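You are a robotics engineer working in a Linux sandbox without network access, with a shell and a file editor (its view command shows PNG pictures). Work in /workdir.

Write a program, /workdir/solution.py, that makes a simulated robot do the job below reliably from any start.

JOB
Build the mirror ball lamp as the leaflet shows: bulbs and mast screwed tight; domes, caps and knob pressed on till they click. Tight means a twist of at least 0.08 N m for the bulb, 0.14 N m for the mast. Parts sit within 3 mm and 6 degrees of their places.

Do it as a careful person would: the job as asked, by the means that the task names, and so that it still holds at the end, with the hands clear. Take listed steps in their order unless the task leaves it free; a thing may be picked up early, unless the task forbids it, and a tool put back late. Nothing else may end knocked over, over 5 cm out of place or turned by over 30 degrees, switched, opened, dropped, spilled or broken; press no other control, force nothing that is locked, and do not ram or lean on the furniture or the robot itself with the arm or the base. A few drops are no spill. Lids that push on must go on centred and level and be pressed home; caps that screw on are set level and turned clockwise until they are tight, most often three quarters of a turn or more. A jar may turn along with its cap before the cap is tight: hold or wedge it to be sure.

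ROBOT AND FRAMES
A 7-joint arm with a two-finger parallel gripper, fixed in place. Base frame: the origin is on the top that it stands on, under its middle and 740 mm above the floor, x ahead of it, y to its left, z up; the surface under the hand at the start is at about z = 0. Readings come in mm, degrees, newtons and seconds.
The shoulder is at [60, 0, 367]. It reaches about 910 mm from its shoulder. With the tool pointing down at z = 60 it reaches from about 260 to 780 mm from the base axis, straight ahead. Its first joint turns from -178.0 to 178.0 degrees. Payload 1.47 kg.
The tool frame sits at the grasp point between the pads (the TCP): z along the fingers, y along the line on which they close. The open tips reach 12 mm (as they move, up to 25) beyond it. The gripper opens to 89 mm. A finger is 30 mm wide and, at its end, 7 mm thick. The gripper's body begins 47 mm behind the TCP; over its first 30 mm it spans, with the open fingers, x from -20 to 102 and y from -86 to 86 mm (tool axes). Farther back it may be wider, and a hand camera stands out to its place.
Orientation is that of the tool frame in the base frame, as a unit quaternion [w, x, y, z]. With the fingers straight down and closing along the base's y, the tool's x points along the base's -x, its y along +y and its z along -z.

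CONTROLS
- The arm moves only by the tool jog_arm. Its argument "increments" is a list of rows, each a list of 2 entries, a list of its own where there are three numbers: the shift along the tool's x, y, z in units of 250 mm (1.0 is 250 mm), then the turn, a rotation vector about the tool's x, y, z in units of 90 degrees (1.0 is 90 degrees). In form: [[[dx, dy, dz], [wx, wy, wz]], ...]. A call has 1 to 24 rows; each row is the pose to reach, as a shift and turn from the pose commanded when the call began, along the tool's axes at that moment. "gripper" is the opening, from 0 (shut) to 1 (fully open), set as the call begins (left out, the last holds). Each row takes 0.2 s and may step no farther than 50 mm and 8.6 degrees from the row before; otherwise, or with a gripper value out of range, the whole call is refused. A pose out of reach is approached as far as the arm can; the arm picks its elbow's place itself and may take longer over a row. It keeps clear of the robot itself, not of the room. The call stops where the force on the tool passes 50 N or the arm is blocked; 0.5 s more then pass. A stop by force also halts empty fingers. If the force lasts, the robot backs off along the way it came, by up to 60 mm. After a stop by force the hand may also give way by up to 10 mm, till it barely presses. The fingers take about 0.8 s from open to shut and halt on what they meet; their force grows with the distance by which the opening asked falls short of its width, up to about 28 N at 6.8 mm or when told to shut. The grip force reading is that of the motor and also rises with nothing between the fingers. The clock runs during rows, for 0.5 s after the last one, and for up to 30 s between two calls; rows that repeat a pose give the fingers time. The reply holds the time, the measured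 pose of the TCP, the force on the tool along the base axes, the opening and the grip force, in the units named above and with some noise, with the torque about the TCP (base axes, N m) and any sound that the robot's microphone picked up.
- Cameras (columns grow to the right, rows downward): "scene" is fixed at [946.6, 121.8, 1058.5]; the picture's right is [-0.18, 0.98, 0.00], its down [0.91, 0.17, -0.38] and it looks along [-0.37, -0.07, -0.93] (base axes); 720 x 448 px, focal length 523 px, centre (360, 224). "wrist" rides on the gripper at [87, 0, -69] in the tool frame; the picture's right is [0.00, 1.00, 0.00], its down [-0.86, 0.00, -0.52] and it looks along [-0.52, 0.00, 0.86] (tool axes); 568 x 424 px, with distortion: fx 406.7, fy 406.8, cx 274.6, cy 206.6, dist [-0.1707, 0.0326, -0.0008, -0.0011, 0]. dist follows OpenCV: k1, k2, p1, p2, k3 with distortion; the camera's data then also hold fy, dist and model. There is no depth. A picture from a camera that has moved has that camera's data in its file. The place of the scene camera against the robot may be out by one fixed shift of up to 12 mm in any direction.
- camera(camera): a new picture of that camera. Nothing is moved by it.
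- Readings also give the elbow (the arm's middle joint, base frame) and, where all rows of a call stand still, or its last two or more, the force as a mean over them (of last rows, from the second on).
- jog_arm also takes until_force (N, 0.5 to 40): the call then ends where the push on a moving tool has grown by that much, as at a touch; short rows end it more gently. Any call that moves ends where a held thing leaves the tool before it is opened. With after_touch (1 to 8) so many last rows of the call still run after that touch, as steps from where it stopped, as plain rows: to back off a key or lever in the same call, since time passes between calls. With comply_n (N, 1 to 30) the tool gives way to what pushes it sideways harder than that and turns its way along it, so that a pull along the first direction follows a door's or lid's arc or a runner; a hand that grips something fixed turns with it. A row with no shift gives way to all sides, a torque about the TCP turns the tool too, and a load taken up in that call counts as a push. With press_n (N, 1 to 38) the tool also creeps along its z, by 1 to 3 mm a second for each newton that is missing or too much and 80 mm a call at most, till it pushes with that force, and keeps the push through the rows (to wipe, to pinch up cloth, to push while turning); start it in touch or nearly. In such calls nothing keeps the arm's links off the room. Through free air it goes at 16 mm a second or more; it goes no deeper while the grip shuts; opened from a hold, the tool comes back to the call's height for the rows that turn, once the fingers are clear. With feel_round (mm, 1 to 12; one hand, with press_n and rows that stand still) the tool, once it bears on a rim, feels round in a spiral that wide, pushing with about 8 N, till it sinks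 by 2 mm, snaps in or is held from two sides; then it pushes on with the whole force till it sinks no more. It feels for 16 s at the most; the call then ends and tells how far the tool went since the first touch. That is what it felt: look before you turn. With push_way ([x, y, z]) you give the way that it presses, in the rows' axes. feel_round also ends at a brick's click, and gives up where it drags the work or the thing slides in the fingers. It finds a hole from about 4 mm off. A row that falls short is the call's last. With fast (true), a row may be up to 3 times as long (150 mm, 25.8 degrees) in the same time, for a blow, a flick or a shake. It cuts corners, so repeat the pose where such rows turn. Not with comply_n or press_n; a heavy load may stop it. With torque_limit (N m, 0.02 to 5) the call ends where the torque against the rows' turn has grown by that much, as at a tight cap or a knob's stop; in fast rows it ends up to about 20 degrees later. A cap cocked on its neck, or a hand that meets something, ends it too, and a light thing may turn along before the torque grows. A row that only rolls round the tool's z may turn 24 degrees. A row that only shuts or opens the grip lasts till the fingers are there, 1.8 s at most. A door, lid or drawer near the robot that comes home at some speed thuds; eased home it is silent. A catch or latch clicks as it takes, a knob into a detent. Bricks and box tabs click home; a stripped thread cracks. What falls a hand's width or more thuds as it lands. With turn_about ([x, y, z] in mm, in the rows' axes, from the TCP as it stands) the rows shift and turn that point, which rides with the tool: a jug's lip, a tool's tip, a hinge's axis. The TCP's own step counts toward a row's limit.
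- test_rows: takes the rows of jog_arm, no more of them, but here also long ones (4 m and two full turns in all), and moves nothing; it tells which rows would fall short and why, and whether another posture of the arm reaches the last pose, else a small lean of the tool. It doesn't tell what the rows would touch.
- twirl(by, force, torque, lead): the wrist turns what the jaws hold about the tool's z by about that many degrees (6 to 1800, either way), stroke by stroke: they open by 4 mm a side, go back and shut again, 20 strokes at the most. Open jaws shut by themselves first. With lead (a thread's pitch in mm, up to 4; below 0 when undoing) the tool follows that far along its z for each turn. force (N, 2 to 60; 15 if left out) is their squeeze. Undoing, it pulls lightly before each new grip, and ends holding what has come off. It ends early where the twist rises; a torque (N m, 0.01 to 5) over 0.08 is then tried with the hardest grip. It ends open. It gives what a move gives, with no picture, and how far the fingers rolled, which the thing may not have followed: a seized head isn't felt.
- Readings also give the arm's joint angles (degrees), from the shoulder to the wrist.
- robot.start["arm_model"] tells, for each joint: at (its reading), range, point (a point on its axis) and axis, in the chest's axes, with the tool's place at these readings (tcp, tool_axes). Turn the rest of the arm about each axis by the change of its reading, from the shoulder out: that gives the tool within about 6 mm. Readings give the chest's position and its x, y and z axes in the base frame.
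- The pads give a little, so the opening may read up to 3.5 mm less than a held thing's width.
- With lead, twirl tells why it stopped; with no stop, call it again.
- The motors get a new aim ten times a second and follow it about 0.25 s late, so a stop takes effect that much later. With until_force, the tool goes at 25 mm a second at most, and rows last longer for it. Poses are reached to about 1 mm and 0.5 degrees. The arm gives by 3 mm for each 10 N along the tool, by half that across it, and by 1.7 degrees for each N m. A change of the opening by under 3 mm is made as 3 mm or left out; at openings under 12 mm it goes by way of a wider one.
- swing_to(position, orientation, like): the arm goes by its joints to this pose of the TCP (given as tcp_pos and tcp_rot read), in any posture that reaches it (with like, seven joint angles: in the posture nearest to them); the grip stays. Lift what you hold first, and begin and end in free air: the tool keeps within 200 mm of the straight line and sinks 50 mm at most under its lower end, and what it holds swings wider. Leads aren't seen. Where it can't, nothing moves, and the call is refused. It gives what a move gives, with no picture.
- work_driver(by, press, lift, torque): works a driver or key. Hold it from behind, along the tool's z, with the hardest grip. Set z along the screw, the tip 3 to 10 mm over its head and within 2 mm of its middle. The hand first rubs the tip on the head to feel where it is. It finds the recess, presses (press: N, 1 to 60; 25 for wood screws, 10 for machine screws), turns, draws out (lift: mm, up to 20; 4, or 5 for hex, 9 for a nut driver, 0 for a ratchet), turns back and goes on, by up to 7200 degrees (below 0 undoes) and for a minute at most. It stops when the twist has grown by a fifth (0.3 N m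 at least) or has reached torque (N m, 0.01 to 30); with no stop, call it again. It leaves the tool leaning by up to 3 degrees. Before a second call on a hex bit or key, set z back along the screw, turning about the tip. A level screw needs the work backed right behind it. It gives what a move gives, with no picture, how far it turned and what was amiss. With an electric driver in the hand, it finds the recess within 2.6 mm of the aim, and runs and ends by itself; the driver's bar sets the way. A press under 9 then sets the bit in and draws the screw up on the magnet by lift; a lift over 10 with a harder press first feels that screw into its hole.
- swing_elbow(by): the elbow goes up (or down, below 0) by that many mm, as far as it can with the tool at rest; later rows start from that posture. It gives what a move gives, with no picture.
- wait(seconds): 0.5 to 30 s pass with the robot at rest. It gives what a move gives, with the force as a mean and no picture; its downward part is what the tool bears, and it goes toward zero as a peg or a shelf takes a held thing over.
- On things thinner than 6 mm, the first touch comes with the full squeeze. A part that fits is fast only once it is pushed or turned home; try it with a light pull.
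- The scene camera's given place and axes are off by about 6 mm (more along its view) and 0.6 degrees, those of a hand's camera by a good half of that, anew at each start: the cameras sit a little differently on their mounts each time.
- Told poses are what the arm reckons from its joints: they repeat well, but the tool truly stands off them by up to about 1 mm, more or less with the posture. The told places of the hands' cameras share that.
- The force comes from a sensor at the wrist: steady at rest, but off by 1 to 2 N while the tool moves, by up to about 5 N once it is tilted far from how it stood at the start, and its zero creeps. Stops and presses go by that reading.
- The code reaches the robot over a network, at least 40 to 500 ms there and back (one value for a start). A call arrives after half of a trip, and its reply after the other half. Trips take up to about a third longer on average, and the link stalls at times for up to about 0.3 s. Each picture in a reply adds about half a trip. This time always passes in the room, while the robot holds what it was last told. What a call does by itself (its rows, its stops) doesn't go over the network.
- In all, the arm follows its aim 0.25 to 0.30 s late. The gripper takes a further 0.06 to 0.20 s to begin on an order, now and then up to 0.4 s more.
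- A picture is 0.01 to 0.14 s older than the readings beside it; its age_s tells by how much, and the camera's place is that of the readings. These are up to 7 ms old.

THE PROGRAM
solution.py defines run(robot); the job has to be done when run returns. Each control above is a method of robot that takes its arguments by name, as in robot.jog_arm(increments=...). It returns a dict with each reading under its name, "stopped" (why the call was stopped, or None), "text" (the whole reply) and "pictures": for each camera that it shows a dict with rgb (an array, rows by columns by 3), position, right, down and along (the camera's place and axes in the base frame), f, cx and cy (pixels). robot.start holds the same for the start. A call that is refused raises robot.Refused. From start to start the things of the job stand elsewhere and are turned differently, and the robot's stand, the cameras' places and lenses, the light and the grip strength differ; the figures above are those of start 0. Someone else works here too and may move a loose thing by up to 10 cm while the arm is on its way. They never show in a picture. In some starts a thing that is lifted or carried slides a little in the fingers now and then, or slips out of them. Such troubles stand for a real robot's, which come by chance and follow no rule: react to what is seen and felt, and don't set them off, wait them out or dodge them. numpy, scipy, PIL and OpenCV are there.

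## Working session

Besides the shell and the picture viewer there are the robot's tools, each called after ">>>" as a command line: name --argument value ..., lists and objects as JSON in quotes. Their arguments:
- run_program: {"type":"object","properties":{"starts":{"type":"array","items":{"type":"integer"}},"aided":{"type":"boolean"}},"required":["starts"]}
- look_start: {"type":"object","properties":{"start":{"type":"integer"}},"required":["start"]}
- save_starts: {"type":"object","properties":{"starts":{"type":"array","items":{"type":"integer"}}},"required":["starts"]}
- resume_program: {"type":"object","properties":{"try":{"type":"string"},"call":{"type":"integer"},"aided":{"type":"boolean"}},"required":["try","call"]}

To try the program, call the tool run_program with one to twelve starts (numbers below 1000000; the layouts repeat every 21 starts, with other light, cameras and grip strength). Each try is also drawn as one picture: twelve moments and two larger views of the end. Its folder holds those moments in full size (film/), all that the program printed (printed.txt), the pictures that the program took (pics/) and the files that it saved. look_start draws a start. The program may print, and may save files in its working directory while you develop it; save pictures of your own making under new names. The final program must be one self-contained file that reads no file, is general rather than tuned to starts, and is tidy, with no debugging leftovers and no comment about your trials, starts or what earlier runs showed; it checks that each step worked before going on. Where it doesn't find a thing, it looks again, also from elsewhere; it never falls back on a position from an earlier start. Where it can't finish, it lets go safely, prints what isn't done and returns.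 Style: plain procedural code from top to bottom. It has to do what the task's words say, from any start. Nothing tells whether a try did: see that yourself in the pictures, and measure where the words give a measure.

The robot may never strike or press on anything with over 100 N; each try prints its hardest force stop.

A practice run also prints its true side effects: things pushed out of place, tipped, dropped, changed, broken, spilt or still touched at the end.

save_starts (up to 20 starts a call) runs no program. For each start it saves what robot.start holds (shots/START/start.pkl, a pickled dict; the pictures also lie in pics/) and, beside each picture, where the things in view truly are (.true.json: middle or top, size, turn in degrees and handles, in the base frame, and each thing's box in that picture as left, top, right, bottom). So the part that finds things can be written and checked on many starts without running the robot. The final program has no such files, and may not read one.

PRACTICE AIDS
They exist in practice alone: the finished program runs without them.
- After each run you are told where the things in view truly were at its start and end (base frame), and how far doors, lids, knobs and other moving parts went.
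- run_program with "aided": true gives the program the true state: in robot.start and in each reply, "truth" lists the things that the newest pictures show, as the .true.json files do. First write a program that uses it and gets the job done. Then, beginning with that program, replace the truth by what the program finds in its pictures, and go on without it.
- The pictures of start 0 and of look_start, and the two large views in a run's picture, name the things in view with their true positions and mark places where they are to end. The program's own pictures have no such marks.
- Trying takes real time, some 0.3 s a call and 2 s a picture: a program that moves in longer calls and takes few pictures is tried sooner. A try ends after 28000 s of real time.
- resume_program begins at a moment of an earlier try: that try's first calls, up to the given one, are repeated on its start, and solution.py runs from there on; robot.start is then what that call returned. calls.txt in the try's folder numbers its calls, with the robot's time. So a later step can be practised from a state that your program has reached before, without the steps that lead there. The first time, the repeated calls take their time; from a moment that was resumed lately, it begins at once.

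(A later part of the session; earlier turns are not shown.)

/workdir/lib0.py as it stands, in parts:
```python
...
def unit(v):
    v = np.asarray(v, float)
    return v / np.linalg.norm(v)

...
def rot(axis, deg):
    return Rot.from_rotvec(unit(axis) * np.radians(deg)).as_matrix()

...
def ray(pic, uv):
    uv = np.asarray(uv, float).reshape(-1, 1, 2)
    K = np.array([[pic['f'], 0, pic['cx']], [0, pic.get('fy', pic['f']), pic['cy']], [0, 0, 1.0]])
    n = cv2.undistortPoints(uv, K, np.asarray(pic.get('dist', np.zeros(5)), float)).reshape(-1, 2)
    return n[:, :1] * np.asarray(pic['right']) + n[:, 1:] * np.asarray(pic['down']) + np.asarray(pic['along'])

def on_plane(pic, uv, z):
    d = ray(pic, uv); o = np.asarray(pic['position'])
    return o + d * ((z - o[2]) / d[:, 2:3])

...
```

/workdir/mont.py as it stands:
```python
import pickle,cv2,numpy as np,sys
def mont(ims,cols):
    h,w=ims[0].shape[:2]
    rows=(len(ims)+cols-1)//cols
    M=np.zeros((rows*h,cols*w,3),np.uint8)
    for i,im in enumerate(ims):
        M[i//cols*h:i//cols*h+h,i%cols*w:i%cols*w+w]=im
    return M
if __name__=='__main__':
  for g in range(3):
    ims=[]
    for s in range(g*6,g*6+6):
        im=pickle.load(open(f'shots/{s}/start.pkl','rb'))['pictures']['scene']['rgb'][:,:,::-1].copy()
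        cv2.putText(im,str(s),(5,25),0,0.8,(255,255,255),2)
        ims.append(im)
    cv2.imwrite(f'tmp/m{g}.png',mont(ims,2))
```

```bash
cd /workdir; python3 -c "
import pickle,cv2,numpy as np
from mont import mont
L=pickle.load(open('runs/005_start0/log.pkl','rb'))
ims=[]
for i,l in enumerate(L):
    im=l['pic']['rgb'][:,:,::-1].copy(); cv2.putText(im,f'{i} '+l['name'],(5,415),0,0.7,(0,255,0),2); ims.append(im)
    print(i,l['name'],l['r']['clock'],[(t['name'],t['centre'],t['yaw']) for t in l['truth'] if t['name'] in('lamp base','mirror ball')], set(t['name'] for t in l['truth'])-{'bulb','reflector','lamp base','mirror ball','collar','fuse','fuse cap','red dome','blue dome','green dome','yellow dome'})
cv2.imwrite('tmp/a0.png',mont(ims[:9],3));cv2.imwrite('tmp/a1.png',mont(ims[9:21],3));cv2.imwrite('tmp/a2.png',mont(ims[21:],3))
"
```

```text
0 base 2.2 [('lamp base', [518.0, 152.0, 33.0], 48.0), ('mirror ball', [683.0, 315.0, 45.0], 44.0)] set()
1 base 5.7 [('lamp base', [518.0, 152.0, 33.0], 48.0), ('mirror ball', [683.0, 315.0, 45.0], 44.0)] set()
2 base 8.4 [('lamp base', [518.0, 152.0, 33.0], 48.0), ('mirror ball', [683.0, 315.0, 45.0], 44.0)] set()
3 base 11.3 [('lamp base', [518.0, 152.0, 33.0], 48.0), ('mirror ball', [683.0, 315.0, 45.0], 44.0)] set()
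4 base 13.0 [('lamp base', [518.0, 152.0, 33.0], 48.0), ('mirror ball', [683.0, 315.0, 45.0], 44.0)] set()
5 base 15.2 [('lamp base', [518.0, 152.0, 33.0], 48.0), ('mirror ball', [683.0, 315.0, 45.0], 44.0)] set()
6 base 17.8 [('lamp base', [518.0, 152.0, 33.0], 48.0), ('mirror ball', [683.0, 315.0, 45.0], 44.0)] set()
7 base 20.2 [('lamp base', [518.0, 152.0, 33.0], 48.0), ('mirror ball', [683.0, 315.0, 45.0], 44.0)] set()
8 base 23.2 [('lamp base', [518.0, 152.0, 33.0], 48.0), ('mirror ball', [683.0, 315.0, 45.0], 44.0)] set()
9 fuse 25.6 [('lamp base', [518.0, 152.0, 33.0], 48.0), ('mirror ball', [683.0, 315.0, 45.0], 44.0)] set()
10 fuse 30.0 [('lamp base', [518.0, 152.0, 33.0], 48.0), ('mirror ball', [683.0, 315.0, 45.0], 44.0)] set()
11 fuse 32.2 [('lamp base', [518.0, 152.0, 33.0], 48.0), ('mirror ball', [683.0, 315.0, 45.0], 44.0)] set()
12 collar 38.0 [('lamp base', [518.0, 152.0, 33.0], 48.0), ('mirror ball', [683.0, 315.0, 45.0], 44.0)] set()
13 collar 43.5 [('lamp base', [518.0, 152.0, 33.0], 48.0), ('mirror ball', [683.0, 315.0, 45.0], 44.0)] set()
14 collar 46.1 [('lamp base', [518.0, 152.0, 33.0], 48.0), ('mirror ball', [683.0, 315.0, 45.0], 44.0)] set()
15 ball 50.5 [('lamp base', [506.0, 134.0, 33.0], 42.0), ('mirror ball', [683.0, 315.0, 45.0], 44.0)] set()
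16 ball 55.0 [('lamp base', [506.0, 134.0, 33.0], 42.0), ('mirror ball', [683.0, 315.0, 45.0], 44.0)] set()
17 ball 61.8 [('lamp base', [506.0, 134.0, 33.0], 42.0), ('mirror ball', [683.0, 315.0, 45.0], 44.0)] set()
18 mast 65.2 [('lamp base', [506.0, 134.0, 33.0], 42.0), ('mirror ball', [683.0, 315.0, 45.0], 44.0)] set()
19 mast 70.1 [('lamp base', [506.0, 134.0, 33.0], 42.0), ('mirror ball', [683.0, 315.0, 45.0], 44.0)] set()
20 mast 77.3 [('lamp base', [506.0, 134.0, 33.0], 42.0), ('mirror ball', [683.0, 315.0, 45.0], 44.0)] set()
21 caps 80.8 [('lamp base', [506.0, 134.0, 33.0], 42.0), ('mirror ball', [695.0, 311.0, 45.0], 20.0)] set()
22 caps 84.6 [('lamp base', [506.0, 134.0, 33.0], 42.0), ('mirror ball', [678.0, 269.0, 45.0], -9.0)] set()
23 bulb 88.3 [('lamp base', [506.0, 134.0, 33.0], 42.0), ('mirror ball', [678.0, 269.0, 45.0], -9.0)] set()
24 bulb 91.5 [('lamp base', [506.0, 134.0, 33.0], 42.0), ('mirror ball', [678.0, 269.0, 45.0], -9.0)] set()
25 bulb 94.1 [('lamp base', [506.0, 134.0, 33.0], 42.0), ('mirror ball', [678.0, 269.0, 45.0], -9.0)] set()
26 refl 97.8 [('lamp base', [506.0, 134.0, 33.0], 42.0), ('mirror ball', [678.0, 269.0, 45.0], -9.0)] set()
27 refl 100.7 [('lamp base', [506.0, 134.0, 33.0], 42.0), ('mirror ball', [678.0, 269.0, 45.0], -9.0)] set()
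28 refl 104.1 [('lamp base', [506.0, 134.0, 33.0], 42.0), ('mirror ball', [678.0, 269.0, 45.0], -9.0)] set()
29 dome 108.0 [('lamp base', [506.0, 134.0, 33.0], 42.0), ('mirror ball', [678.0, 269.0, 45.0], -9.0)] set()
30 dome 110.9 [('lamp base', [506.0, 134.0, 33.0], 42.0), ('mirror ball', [678.0, 269.0, 45.0], -9.0)] set()
31 dome 114.6 [('lamp base', [506.0, 134.0, 33.0], 42.0), ('mirror ball', [678.0, 269.0, 45.0], -9.0)] set()
```

View /workdir/tmp/a0.png

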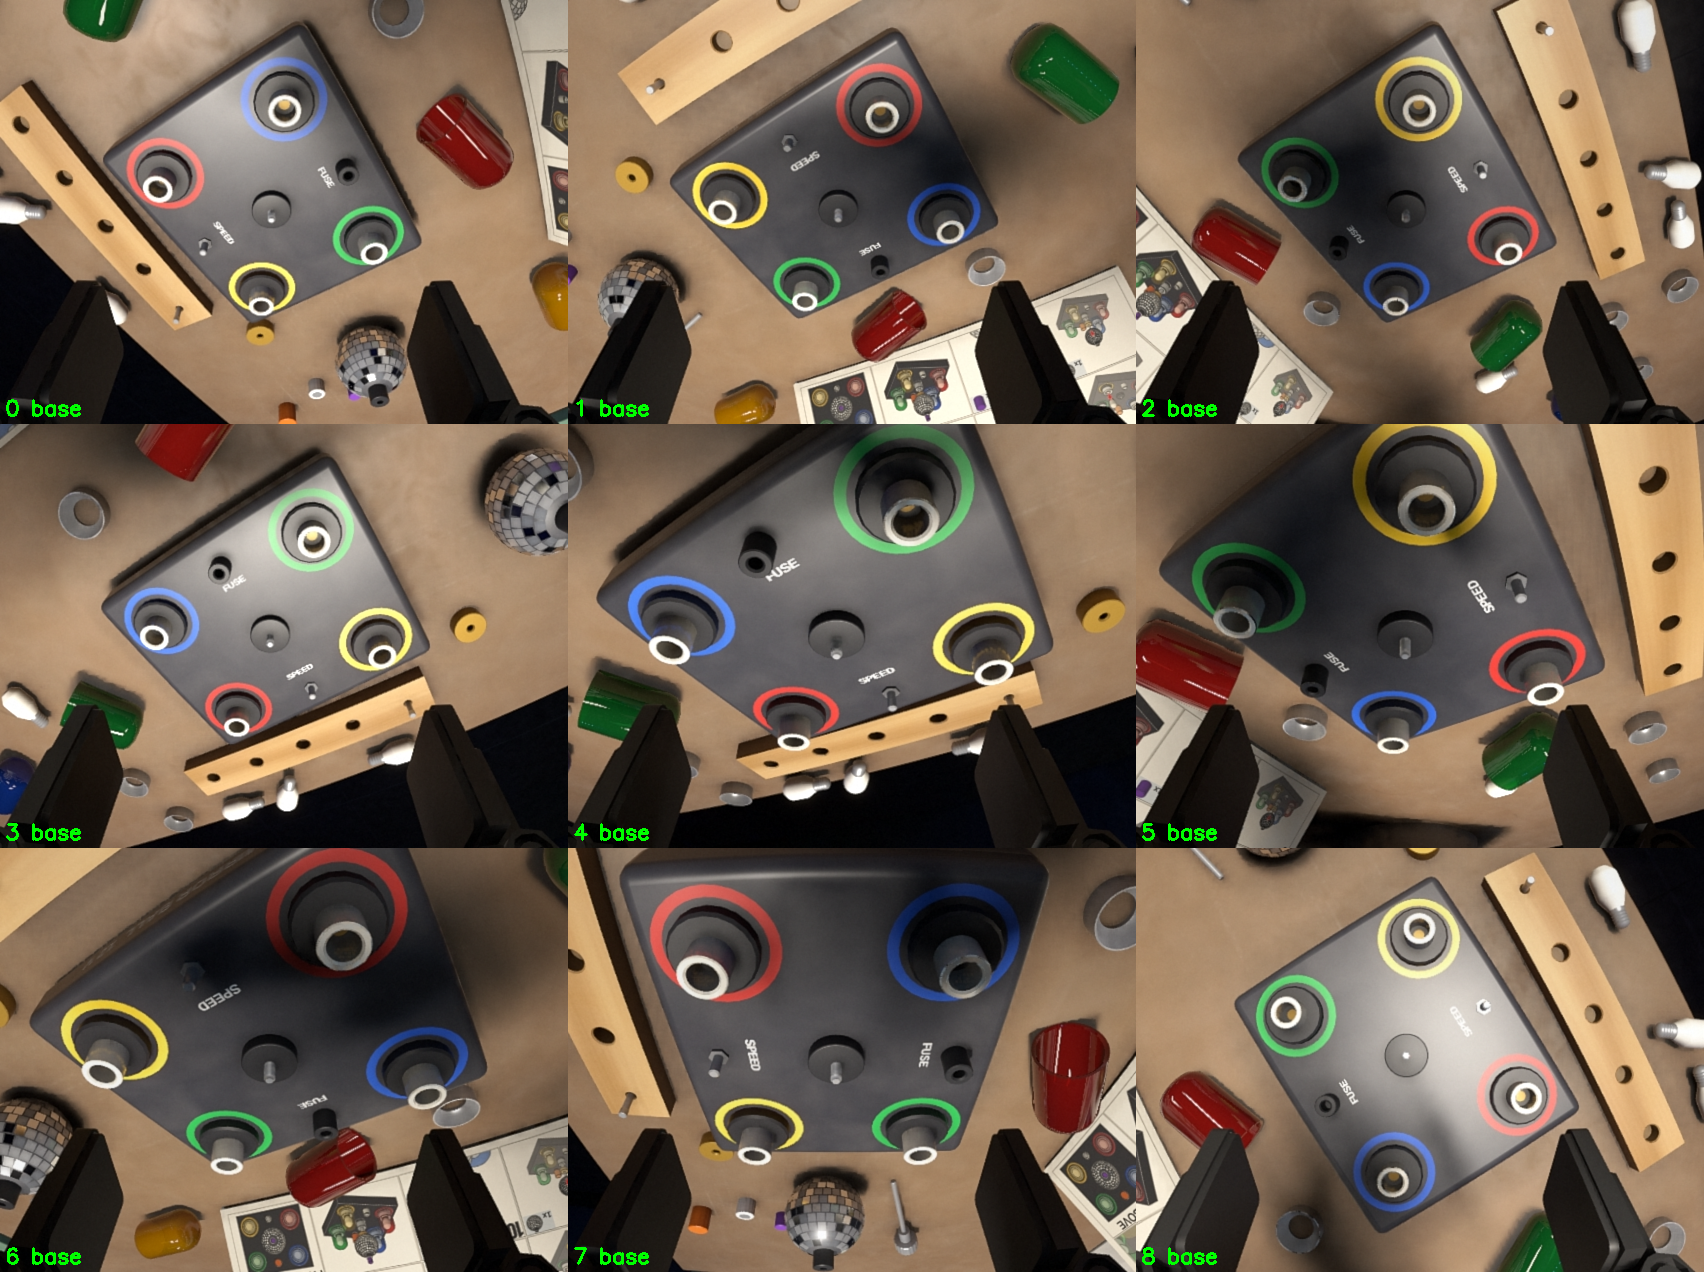

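View /workdir/tmp/a1.png

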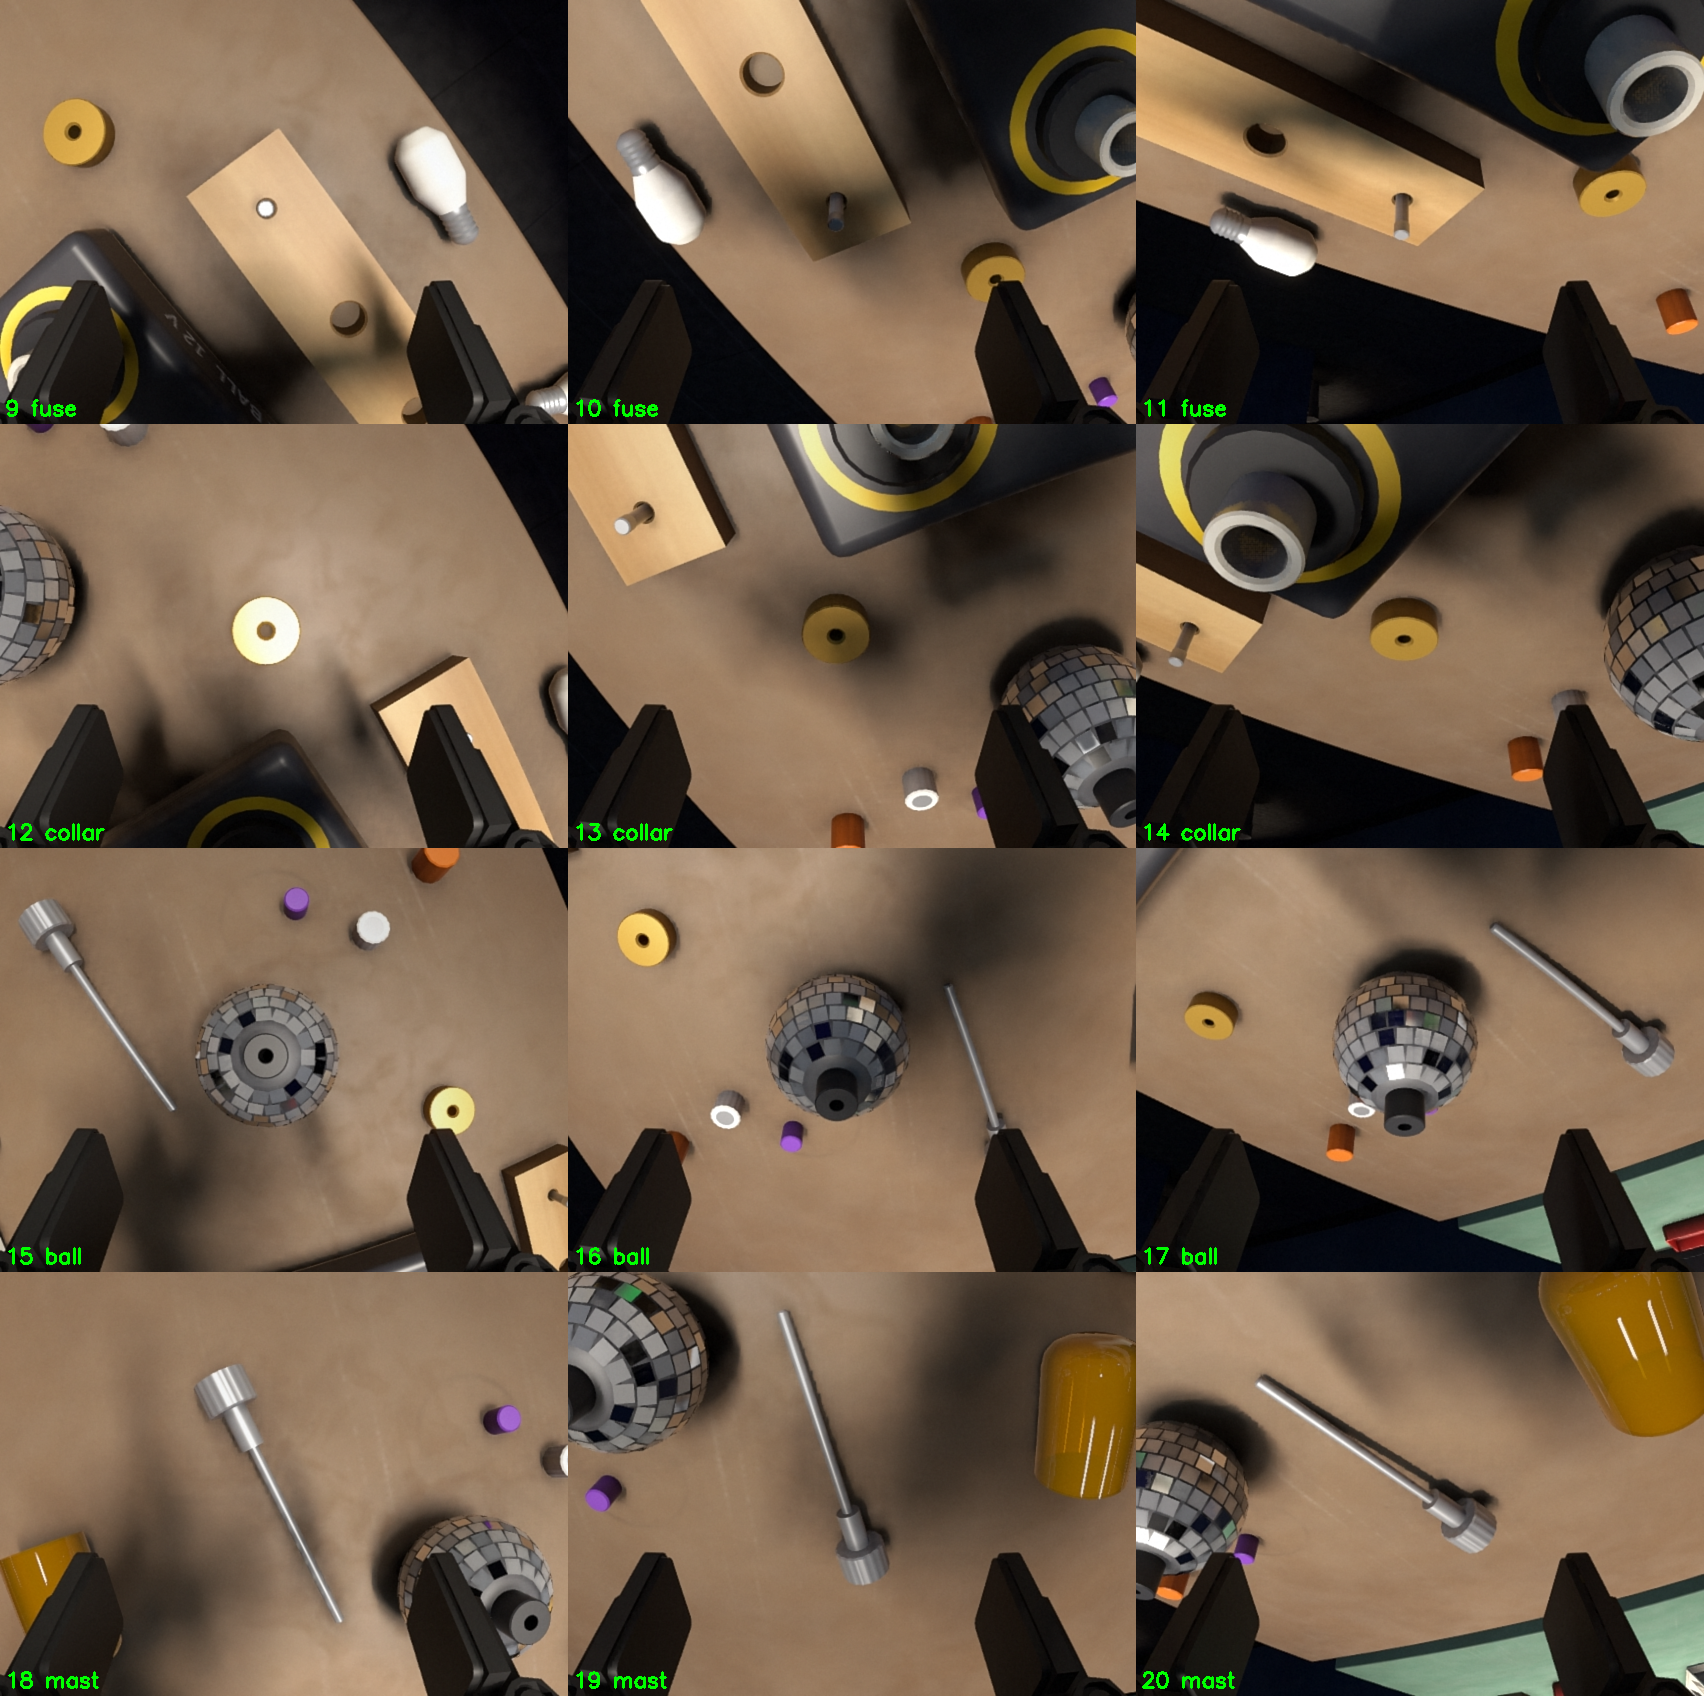

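View /workdir/tmp/a2.png

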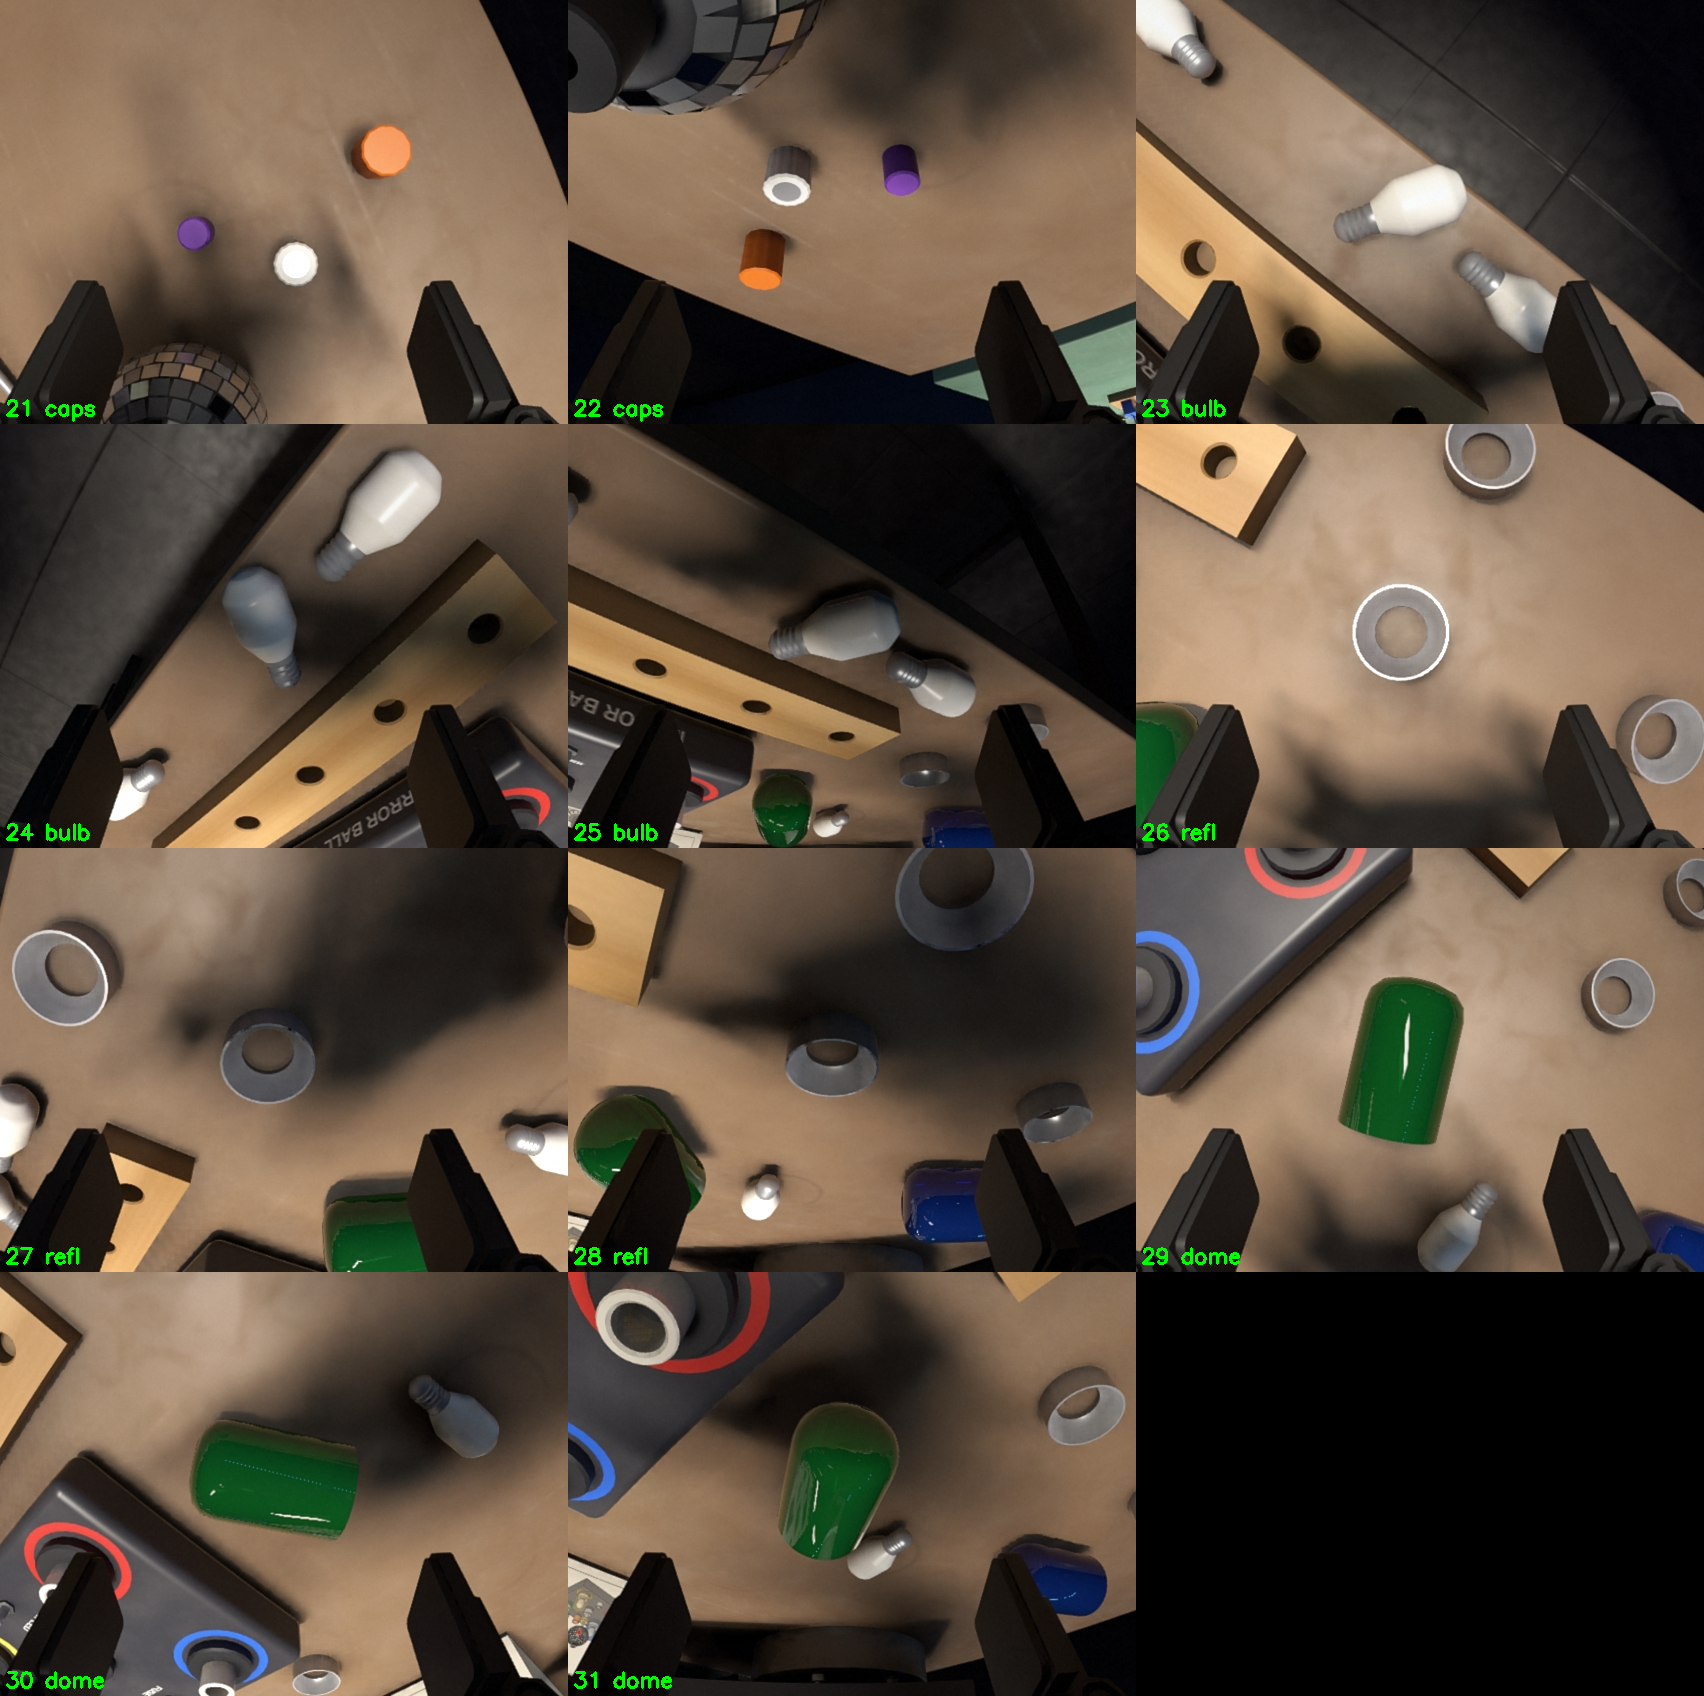

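```bash
cd /workdir; cat > meas.py <<'E'
import pickle,cv2,numpy as np
from lib0 import *
from scipy.optimize import least_squares
from scipy.ndimage import map_coordinates
L=pickle.load(open('runs/005_start0/log.pkl','rb'))
def cam(pic,c):
    Rc=np.column_stack([pic['right'],pic['down'],pic['along']]); U,_,V=np.linalg.svd(Rc); Rc=U@V
    return np.array(pic['position'])+Rc@c[:3], Rc@Rot.from_rotvec(np.radians(c[3:6])).as_matrix()
def proj(pic,c,P):
    o,R=cam(pic,c); q=(P-o)@R; x=q[:,0]/q[:,2]; y=q[:,1]/q[:,2]; k1,k2,p1,p2,k3=pic['dist']; r=x*x+y*y
    s=1+k1*r+k2*r*r; f=1+(c[6] if len(c)>6 else 0)
    return np.column_stack([pic['f']*f*(x*s+2*p1*x*y+p2*(r+2*x*x))+pic['cx'], pic['fy']*f*(y*s+p1*(r+2*y*y)+2*p2*x*y)+pic['cy']])
def circ(c,r,n=48):
    a=np.arange(n)*2*np.pi/n
    return np.asarray(c,float)+np.column_stack([np.cos(a),np.sin(a),0*a])*r
def edges(img,uv,nrm,w):
    s=np.arange(-w,w+.01,.25)
    P=uv[:,None]+nrm[:,None]*s[None,:,None]
    v=np.stack([map_coordinates(img[...,k],[P[...,1],P[...,0]],order=1,mode='nearest') for k in range(3)],-1)
    g=np.linalg.norm(v[:,4:]-v[:,:-4],axis=-1); s=s[2:-2]
    i=(g*np.exp(-.5*(s/w)**2)).argmax(1)
    wt=np.clip(g-.6*g[np.arange(len(i)),i][:,None],0,None)*(np.abs(s[None]-s[i][:,None])<1.6)
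    return (wt*s).sum(1)/(wt.sum(1)+1e-9), g[np.arange(len(i)),i]
if __name__=='__main__':
    def model(x):
        bx,by,yaw,a,b,h,r1,r2,hs,s1,s2=x[:11]
        R=rot([0,0,1],yaw); out=[]
        for sx in(-1,1):
            for sy in(-1,1):
                c=np.array([bx,by,0])+R@[sx*a,sy*b,0]
                out+= [circ(c+[0,0,h],r2),circ(c+[0,0,h],r1),circ(c+[0,0,hs],s2),circ(c+[0,0,hs],s1)]
        return out
    x=np.array([518,152,48,72,58,34,27,33,65,7.5,11.5,0,0,0,0,0,0,0.])
    for it,w in enumerate([7,6,5,4,3,3,2,2]):
        obs=[]
        for l in L[:9]:
            pic=l['pic']; img=cv2.GaussianBlur(pic['rgb'].astype(np.float32),(0,0),.7)
            for j,C in enumerate(model(x)):
                if it<2 and j%4 in(1,3): continue
                uv=proj(pic,x[11:],C); t=np.roll(uv,-1,0)-np.roll(uv,1,0); n=np.column_stack([t[:,1],-t[:,0]]); n/=np.linalg.norm(n,axis=1)[:,None]
                d,g=edges(img,uv,n,w); ok=(g>12)&(uv>5).all(1)&(uv<[563,419]).all(1)
                obs.append((pic,j,ok,uv+n*d[:,None],n))
        def res(x):
            M=model(x)
            return np.concatenate([((proj(p,x[11:],M[j])-e)*n).sum(1)[ok] for p,j,ok,e,n in obs]+[x[17:]*1e3])
        r=least_squares(res,x,loss='cauchy',f_scale=max(.4,w/4)); x=r.x
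        print(x.round(2),np.median(np.abs(r.fun)))
    np.save('tmp/cal0.npy',x[11:])
    ims=[]
    for l in [L[i] for i in (0,4,7,8)]:
        im=cv2.resize(l['pic']['rgb'][:,:,::-1],None,fx=1.5,fy=1.5)
        for C in model(x):
            for u in proj(l['pic'],x[11:],C): cv2.circle(im,tuple(np.round((u+.5)*1.5-.5).astype(int)),1,(255,0,255),-1)
        ims.append(im)
    from mont import mont
    cv2.imwrite('tmp/o.png',mont(ims,2))
E
python3 meas.py
```

```text
[ 5.1753000e+02  1.5216000e+02  4.7210000e+01  7.2000000e+01
  5.7810000e+01  3.6990000e+01 -3.6826015e+05  3.0980000e+01
  6.3800000e+01  2.5781410e+05  1.0600000e+01  6.1000000e-01
 -1.5500000e+00 -3.7000000e+00 -3.1000000e-01  1.6000000e-01
  8.7000000e-01 -0.0000000e+00] 1.735996265109863
[ 5.17240000e+02  1.52190000e+02  4.74700000e+01  7.23200000e+01
  5.75300000e+01  3.85400000e+01 -2.68312925e+09  3.11800000e+01
  6.46600000e+01 -5.22644583e+09  9.84000000e+00  8.00000000e-01
 -6.70000000e-01 -3.32000000e+00 -1.10000000e-01  3.90000000e-01
  7.20000000e-01 -2.00000000e-02] 1.345250483145461
[ 5.17080000e+02  1.52160000e+02  4.75700000e+01  7.37400000e+01
  5.84000000e+01  3.91900000e+01  1.47320792e+10  3.24600000e+01
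  6.63000000e+01  5.48302820e+11  9.76000000e+00  1.47000000e+00
 -9.00000000e-02 -6.21000000e+00  1.00000000e-02  3.80000000e-01
  7.20000000e-01 -3.00000000e-02] 0.9541837572230847
[ 5.17070000e+02  1.52060000e+02  4.77700000e+01  7.43300000e+01
  5.86100000e+01  3.97400000e+01 -2.12045425e+13  3.29300000e+01
  6.74600000e+01 -1.98968817e+13  1.00500000e+01  2.27000000e+00
  1.70000000e-01 -7.40000000e+00  6.00000000e-02  3.00000000e-01
  3.90000000e-01 -4.00000000e-02] 0.6432626621583741
[ 5.17090000e+02  1.52060000e+02  4.77200000e+01  7.30700000e+01
  5.75000000e+01  3.97300000e+01  2.22785567e+14  3.23700000e+01
  6.70600000e+01  3.59241694e+14  1.01900000e+01  2.94000000e+00
  1.10000000e-01 -6.78000000e+00  5.00000000e-02  1.90000000e-01
  3.60000000e-01 -3.00000000e-02] 0.5076449333543136
[ 5.17060000e+02  1.52020000e+02  4.80800000e+01  7.08500000e+01
  5.56800000e+01  3.96300000e+01 -1.96739043e+14  3.13900000e+01
  6.49400000e+01  2.50505110e+14  1.07000000e+01  2.93000000e+00
 -4.00000000e-02 -3.78000000e+00  2.00000000e-02  2.00000000e-01
  3.00000000e-02 -1.00000000e-02] 0.31959298142132403
[ 5.17060000e+02  1.52020000e+02  4.80800000e+01  7.08500000e+01
  5.56800000e+01  3.96300000e+01 -1.96739043e+14  3.13900000e+01
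  6.49400000e+01  2.50505110e+14  1.07000000e+01  2.93000000e+00
 -4.00000000e-02 -3.78000000e+00  2.00000000e-02  2.00000000e-01
  3.00000000e-02 -1.00000000e-02] 0.3336798133175844
[ 5.17060000e+02  1.52020000e+02  4.80800000e+01  7.08500000e+01
  5.56800000e+01  3.96300000e+01 -1.96739043e+14  3.13900000e+01
  6.49400000e+01  2.50505110e+14  1.07000000e+01  2.93000000e+00
 -4.00000000e-02 -3.78000000e+00  2.00000000e-02  2.00000000e-01
  3.00000000e-02 -1.00000000e-02] 0.3336798133175844Traceback (most recent call last):
  File "/workdir/meas.py", line 53, in <module>
    for u in proj(l['pic'],x[11:],C): cv2.circle(im,tuple(np.round((u+.5)*1.5-.5).astype(int)),1,(255,0,255),-1)
                                      ~~~~~~~~~~^^^^^^^^^^^^^^^^^^^^^^^^^^^^^^^^^^^^^^^^^^^^^^^^^^^^^^^^^^^^^^^^
cv2.error: OpenCV(4.12.0) :-1: error: (-5:Bad argument) in function 'circle'
> Overload resolution failed:
>  - Can't parse 'center'. Sequence item with index 0 has a wrong type
>  - Can't parse 'center'. Sequence item with index 0 has a wrong type
```

```bash
cd /workdir; sed -i 's/x=np.array(\[518,152,48,72,58,34,27,33,65,7.5,11.5,0,0,0,0,0,0,0.\])/x=np.array([517.1,152,48,70,55,40,26,31,65,7.5,11,2.9,0,-3,0,0.2,0,0.]); np.set_printoptions(suppress=True,linewidth=200)/; s/\[7,6,5,4,3,3,2,2\]/[3,3,2,2,2,2]/; s/if it<2 and j%4 in(1,3): continue/pass/' meas.py; python3 meas.py
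```

```text
[517.05 152.03  48.2   70.    54.99  39.64  25.31  31.02  63.71   7.13  11.02   2.95  -0.17  -2.31  -0.01   0.2   -0.1    0.  ] 0.27180435581681006
[517.04 152.02  48.2   70.01  55.    39.65  25.29  31.03  63.66   7.14  11.04   2.98  -0.12  -2.3    0.     0.19  -0.1   -0.  ] 0.2654691262957678
[517.04 152.02  48.21  70.03  55.01  39.64  25.29  31.03  63.68   7.14  11.05   2.96  -0.12  -2.36   0.     0.2   -0.11  -0.  ] 0.2591039417101789
[517.04 152.02  48.21  70.03  55.01  39.64  25.29  31.03  63.68   7.14  11.05   2.96  -0.11  -2.36   0.     0.2   -0.11  -0.  ] 0.2589850020382379
[517.04 152.02  48.21  70.03  55.01  39.64  25.29  31.03  63.68   7.14  11.05   2.96  -0.11  -2.36   0.     0.2   -0.11  -0.  ] 0.2592231074961383
[517.04 152.02  48.21  70.03  55.01  39.64  25.29  31.03  63.68   7.14  11.05   2.96  -0.11  -2.36   0.     0.2   -0.11  -0.  ] 0.25922173632983997
```

View /workdir/tmp/o.png

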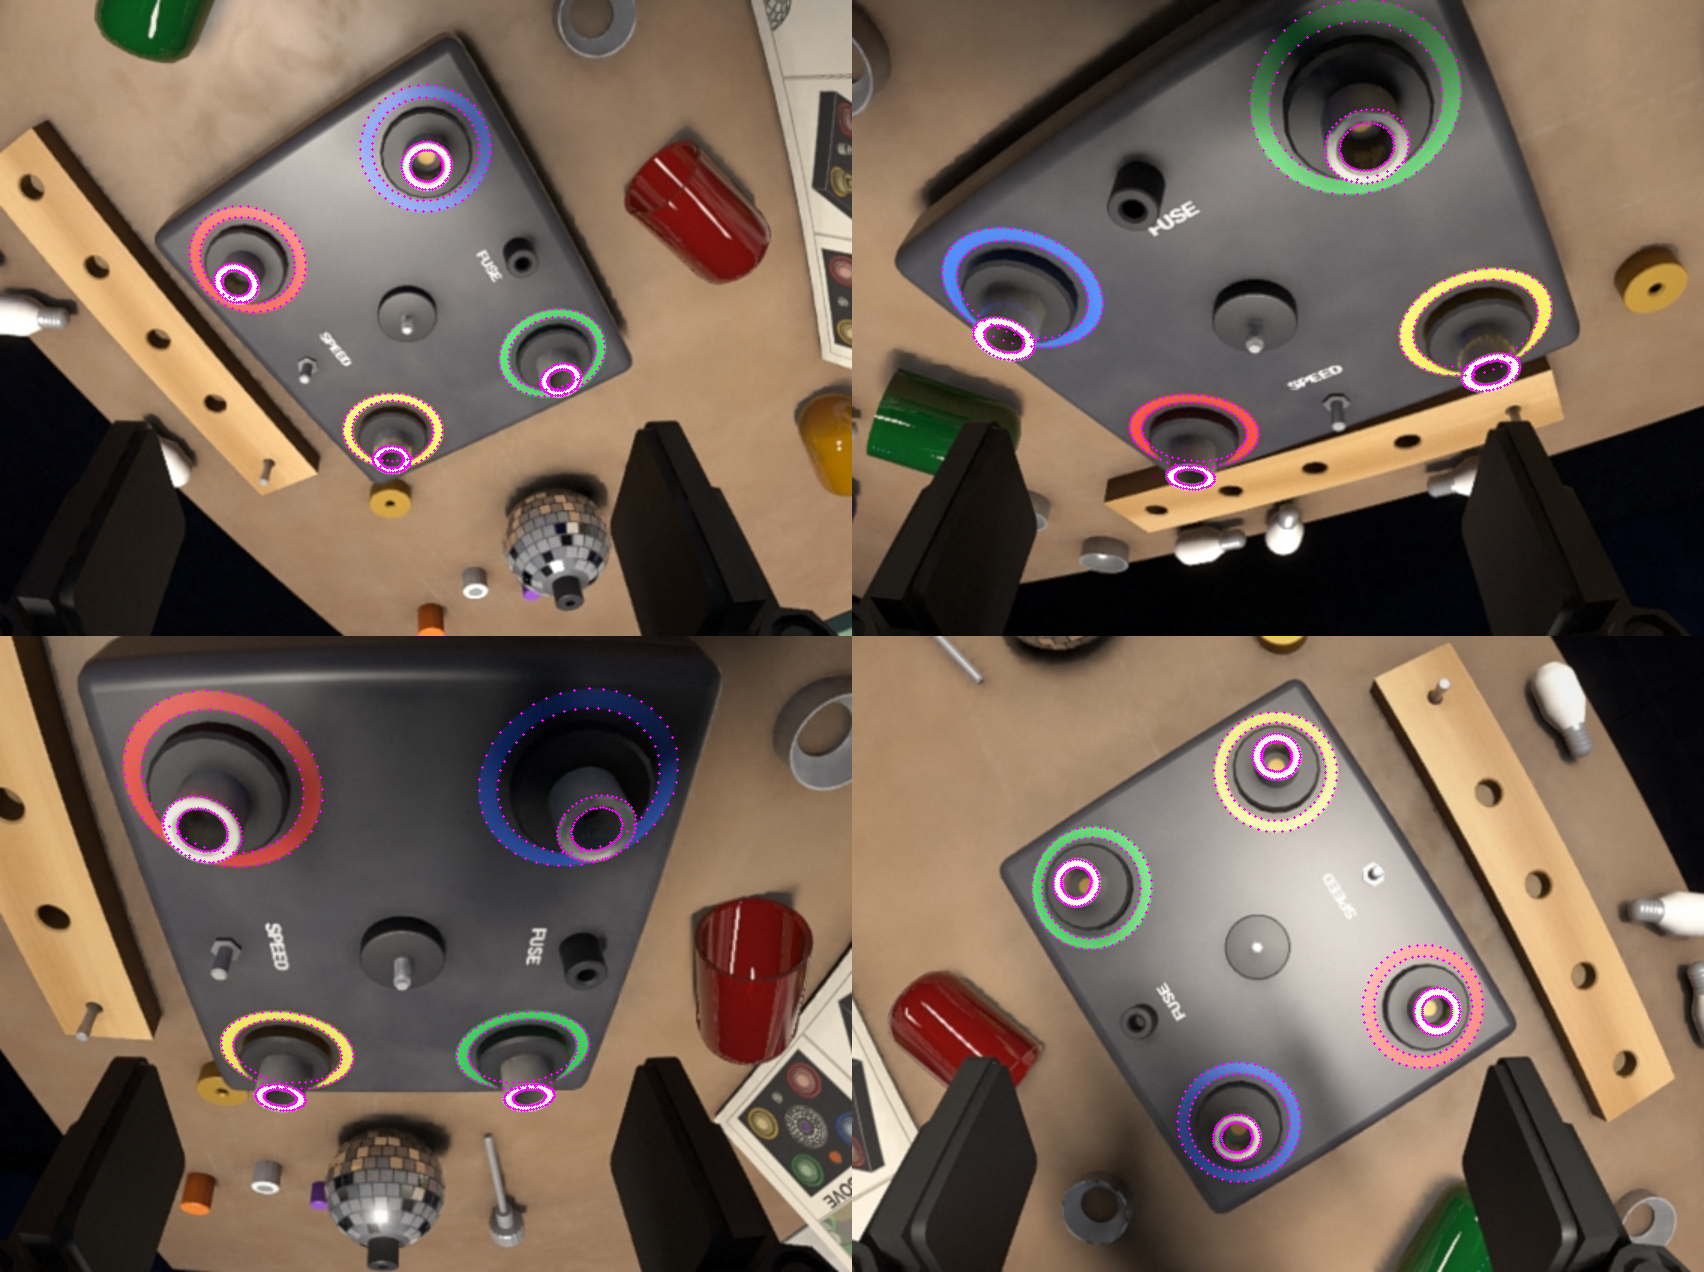

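```bash
cd /workdir; cat > meas2.py <<'E'
from meas import *
c=np.load('tmp/cal0.npy')
def rect(pic,o,ax,rr,zz,S=8,c=c):
    ax=unit(ax); v=cam(pic,c)[0]-o; side=unit(np.cross(ax,v))
    r=np.arange(-rr,rr,1/S); z=np.arange(zz[1],zz[0],-1/S)
    P=o+r[None,:,None]*side+z[:,None,None]*ax
    uv=proj(pic,c,P.reshape(-1,3)).reshape(len(z),len(r),2).astype(np.float32)
    im=cv2.remap(pic['rgb'][:,:,::-1],uv[...,0],uv[...,1],cv2.INTER_CUBIC)
    im=(255*(im/255.)**.6).astype(np.uint8)
    ov=im.copy()
    for k in range(int(np.ceil(zz[0]/5)*5),int(zz[1])+1,5):
        y=int((zz[1]-k)*S); cv2.line(ov,(0,y),(im.shape[1],y),(0,255,0) if k%10==0 else (0,160,0),1); cv2.putText(im,str(k),(0,y-2),0,.4,(0,255,255),1)
    for k in range(-(rr//5)*5,rr+1,5):
        x=int((k+rr)*S); cv2.line(ov,(x,0),(x,im.shape[0]),(0,255,0) if k%10==0 else (0,160,0),1)
    return cv2.addWeighted(im,.7,ov,.3,0)
def tri(items):
    A=np.zeros((3,3));b=np.zeros(3)
    for i,uv in items:
        pic=dict(L[i]['pic']); o,R=cam(pic,c); pic.update(right=R[:,0],down=R[:,1],along=R[:,2])
        d=unit(ray(pic,[uv])[0]); M=np.eye(3)-np.outer(d,d); A+=M; b+=M@o
    return np.linalg.solve(A,b)
def hcat(ims):
    H=max(i.shape[0] for i in ims); return np.hstack([np.pad(i,((0,H-i.shape[0]),(0,4),(0,0))) for i in ims])
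if __name__=='__main__':
    B=np.array([517.04,152.02,0]);R=rot([0,0,1],48.21)
    f=lambda x,y,k:((x-k%2*852)/1.5,(y-k//2*636)/1.5)
    fuse=tri([(0,f(521,263,0)),(4,f(1133,208,1)),(7,f(586,974,2)),(8,f(1136,1023,3))]); print('holder',(fuse-B)@R)
    sh=tri([(0,f(306,378,0)),(4,f(1338,427,1)),(7,f(219,973,2))]); print('shaft',(sh-B)@R)
    st=tri([(0,f(406,331,0)),(4,f(1254,346,1)),(7,f(402,984,2)),(8,f(1257,947,3))]); print('stud',(st-B)@R)
    row=[rect(L[7]['pic'],B+R@[-70,-55,0],[0,0,1],33,(15,80),6),rect(L[4]['pic'],fuse*[1,1,0],[0,0,1],14,(25,75)),rect(L[7]['pic'],fuse*[1,1,0],[0,0,1],14,(25,75)),rect(L[7]['pic'],sh*[1,1,0],[0,0,1],12,(25,75)),rect(L[4]['pic'],sh*[1,1,0],[0,0,1],12,(25,75)),rect(L[7]['pic'],B,[0,0,1],20,(25,75))]
    cv2.imwrite('tmp/o.png',hcat(row))
    g=lambda x,y:(x%568,y%424)
    pts=dict(fuse=tri([(9,g(266,208)),(10,g(835,224)),(11,g(1401,234))]),collar=tri([(12,g(266,631)),(13,g(835,635)),(14,g(1403,639))]),
      ball=tri([(15,g(265,1056)),(16,g(836,1105)),(17,g(1404,1127))]),knob=tri([(21,g(295,263)),(22,g(786,190)),(15,g(373,927))]),top=tri([(21,g(194,234)),(22,g(902,183)),(15,g(296,899))]),
      fcap=tri([(21,g(386,150)),(22,g(760,278))]),tip=tri([(18,g(339,1620)),(19,g(784,1314)),(20,g(1262,1381)),(17,g(1494,929))]),nut=tri([(18,g(218,1375)),(19,g(866,1575)),(20,g(1484,1533))]))
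    print(pts)
    row=[rect(L[11]['pic'],pts['fuse']*[1,1,0],[0,0,1],10,(-5,45)),rect(L[14]['pic'],pts['collar']*[1,1,0],[0,0,1],20,(-15,25))]+[rect(L[22]['pic'],pts[k]*[1,1,0],[0,0,1],16,(-10,40)) for k in('knob','top','fcap')]+[rect(L[28]['pic'],np.array([419.3,-124,0]),[0,0,1],24,(-15,35))]
    cv2.imwrite('tmp/o2.png',hcat(row))
    a=rot([0,0,1],0)
    row=[rect(L[17]['pic'],pts['ball']*[1,1,0],[0,0,1],45,(-15,100),6),rect(L[18]['pic'],pts['nut'],pts['tip']-pts['nut'],18,(-10,170),5),rect(L[23]['pic'],np.array([604.3,-78,13]),[np.sin(np.radians(2)),np.cos(np.radians(2)),0]@np.diag([-1,-1,1]),18,(-35,35),10),rect(L[29]['pic'],np.array([384.3,-2,25.5]),-rot([0,0,1],-13)@[1,0,0],30,(-45,45),7)]
    cv2.imwrite('tmp/o3.png',hcat(row))
E
python3 meas2.py
```

```text
holder [-1.15255741e-02  6.78948661e+01  5.43079274e+01]
shaft [  0.11329827 -67.41333541  53.95588531]
stud [ 0.16520102 -0.13250558 58.85913999]
{'fuse': array([677.56584343,  95.5671782 ,  35.46557792]), 'collar': array([699.95967877, 190.25064917,  11.78914748]), 'ball': array([682.00547361, 314.81665748,  89.98427134]), 'knob': array([784.19829223, 288.37314655,  16.87342428]), 'top': array([779.5431054 , 339.62875209,  16.12305053]), 'fcap': array([849.53281363, 268.60653189,  24.83946829]), 'tip': array([624.10702278, 357.41691588,   3.34587066]), 'nut': array([704.95933611, 495.51927712,  17.13821952])}
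```

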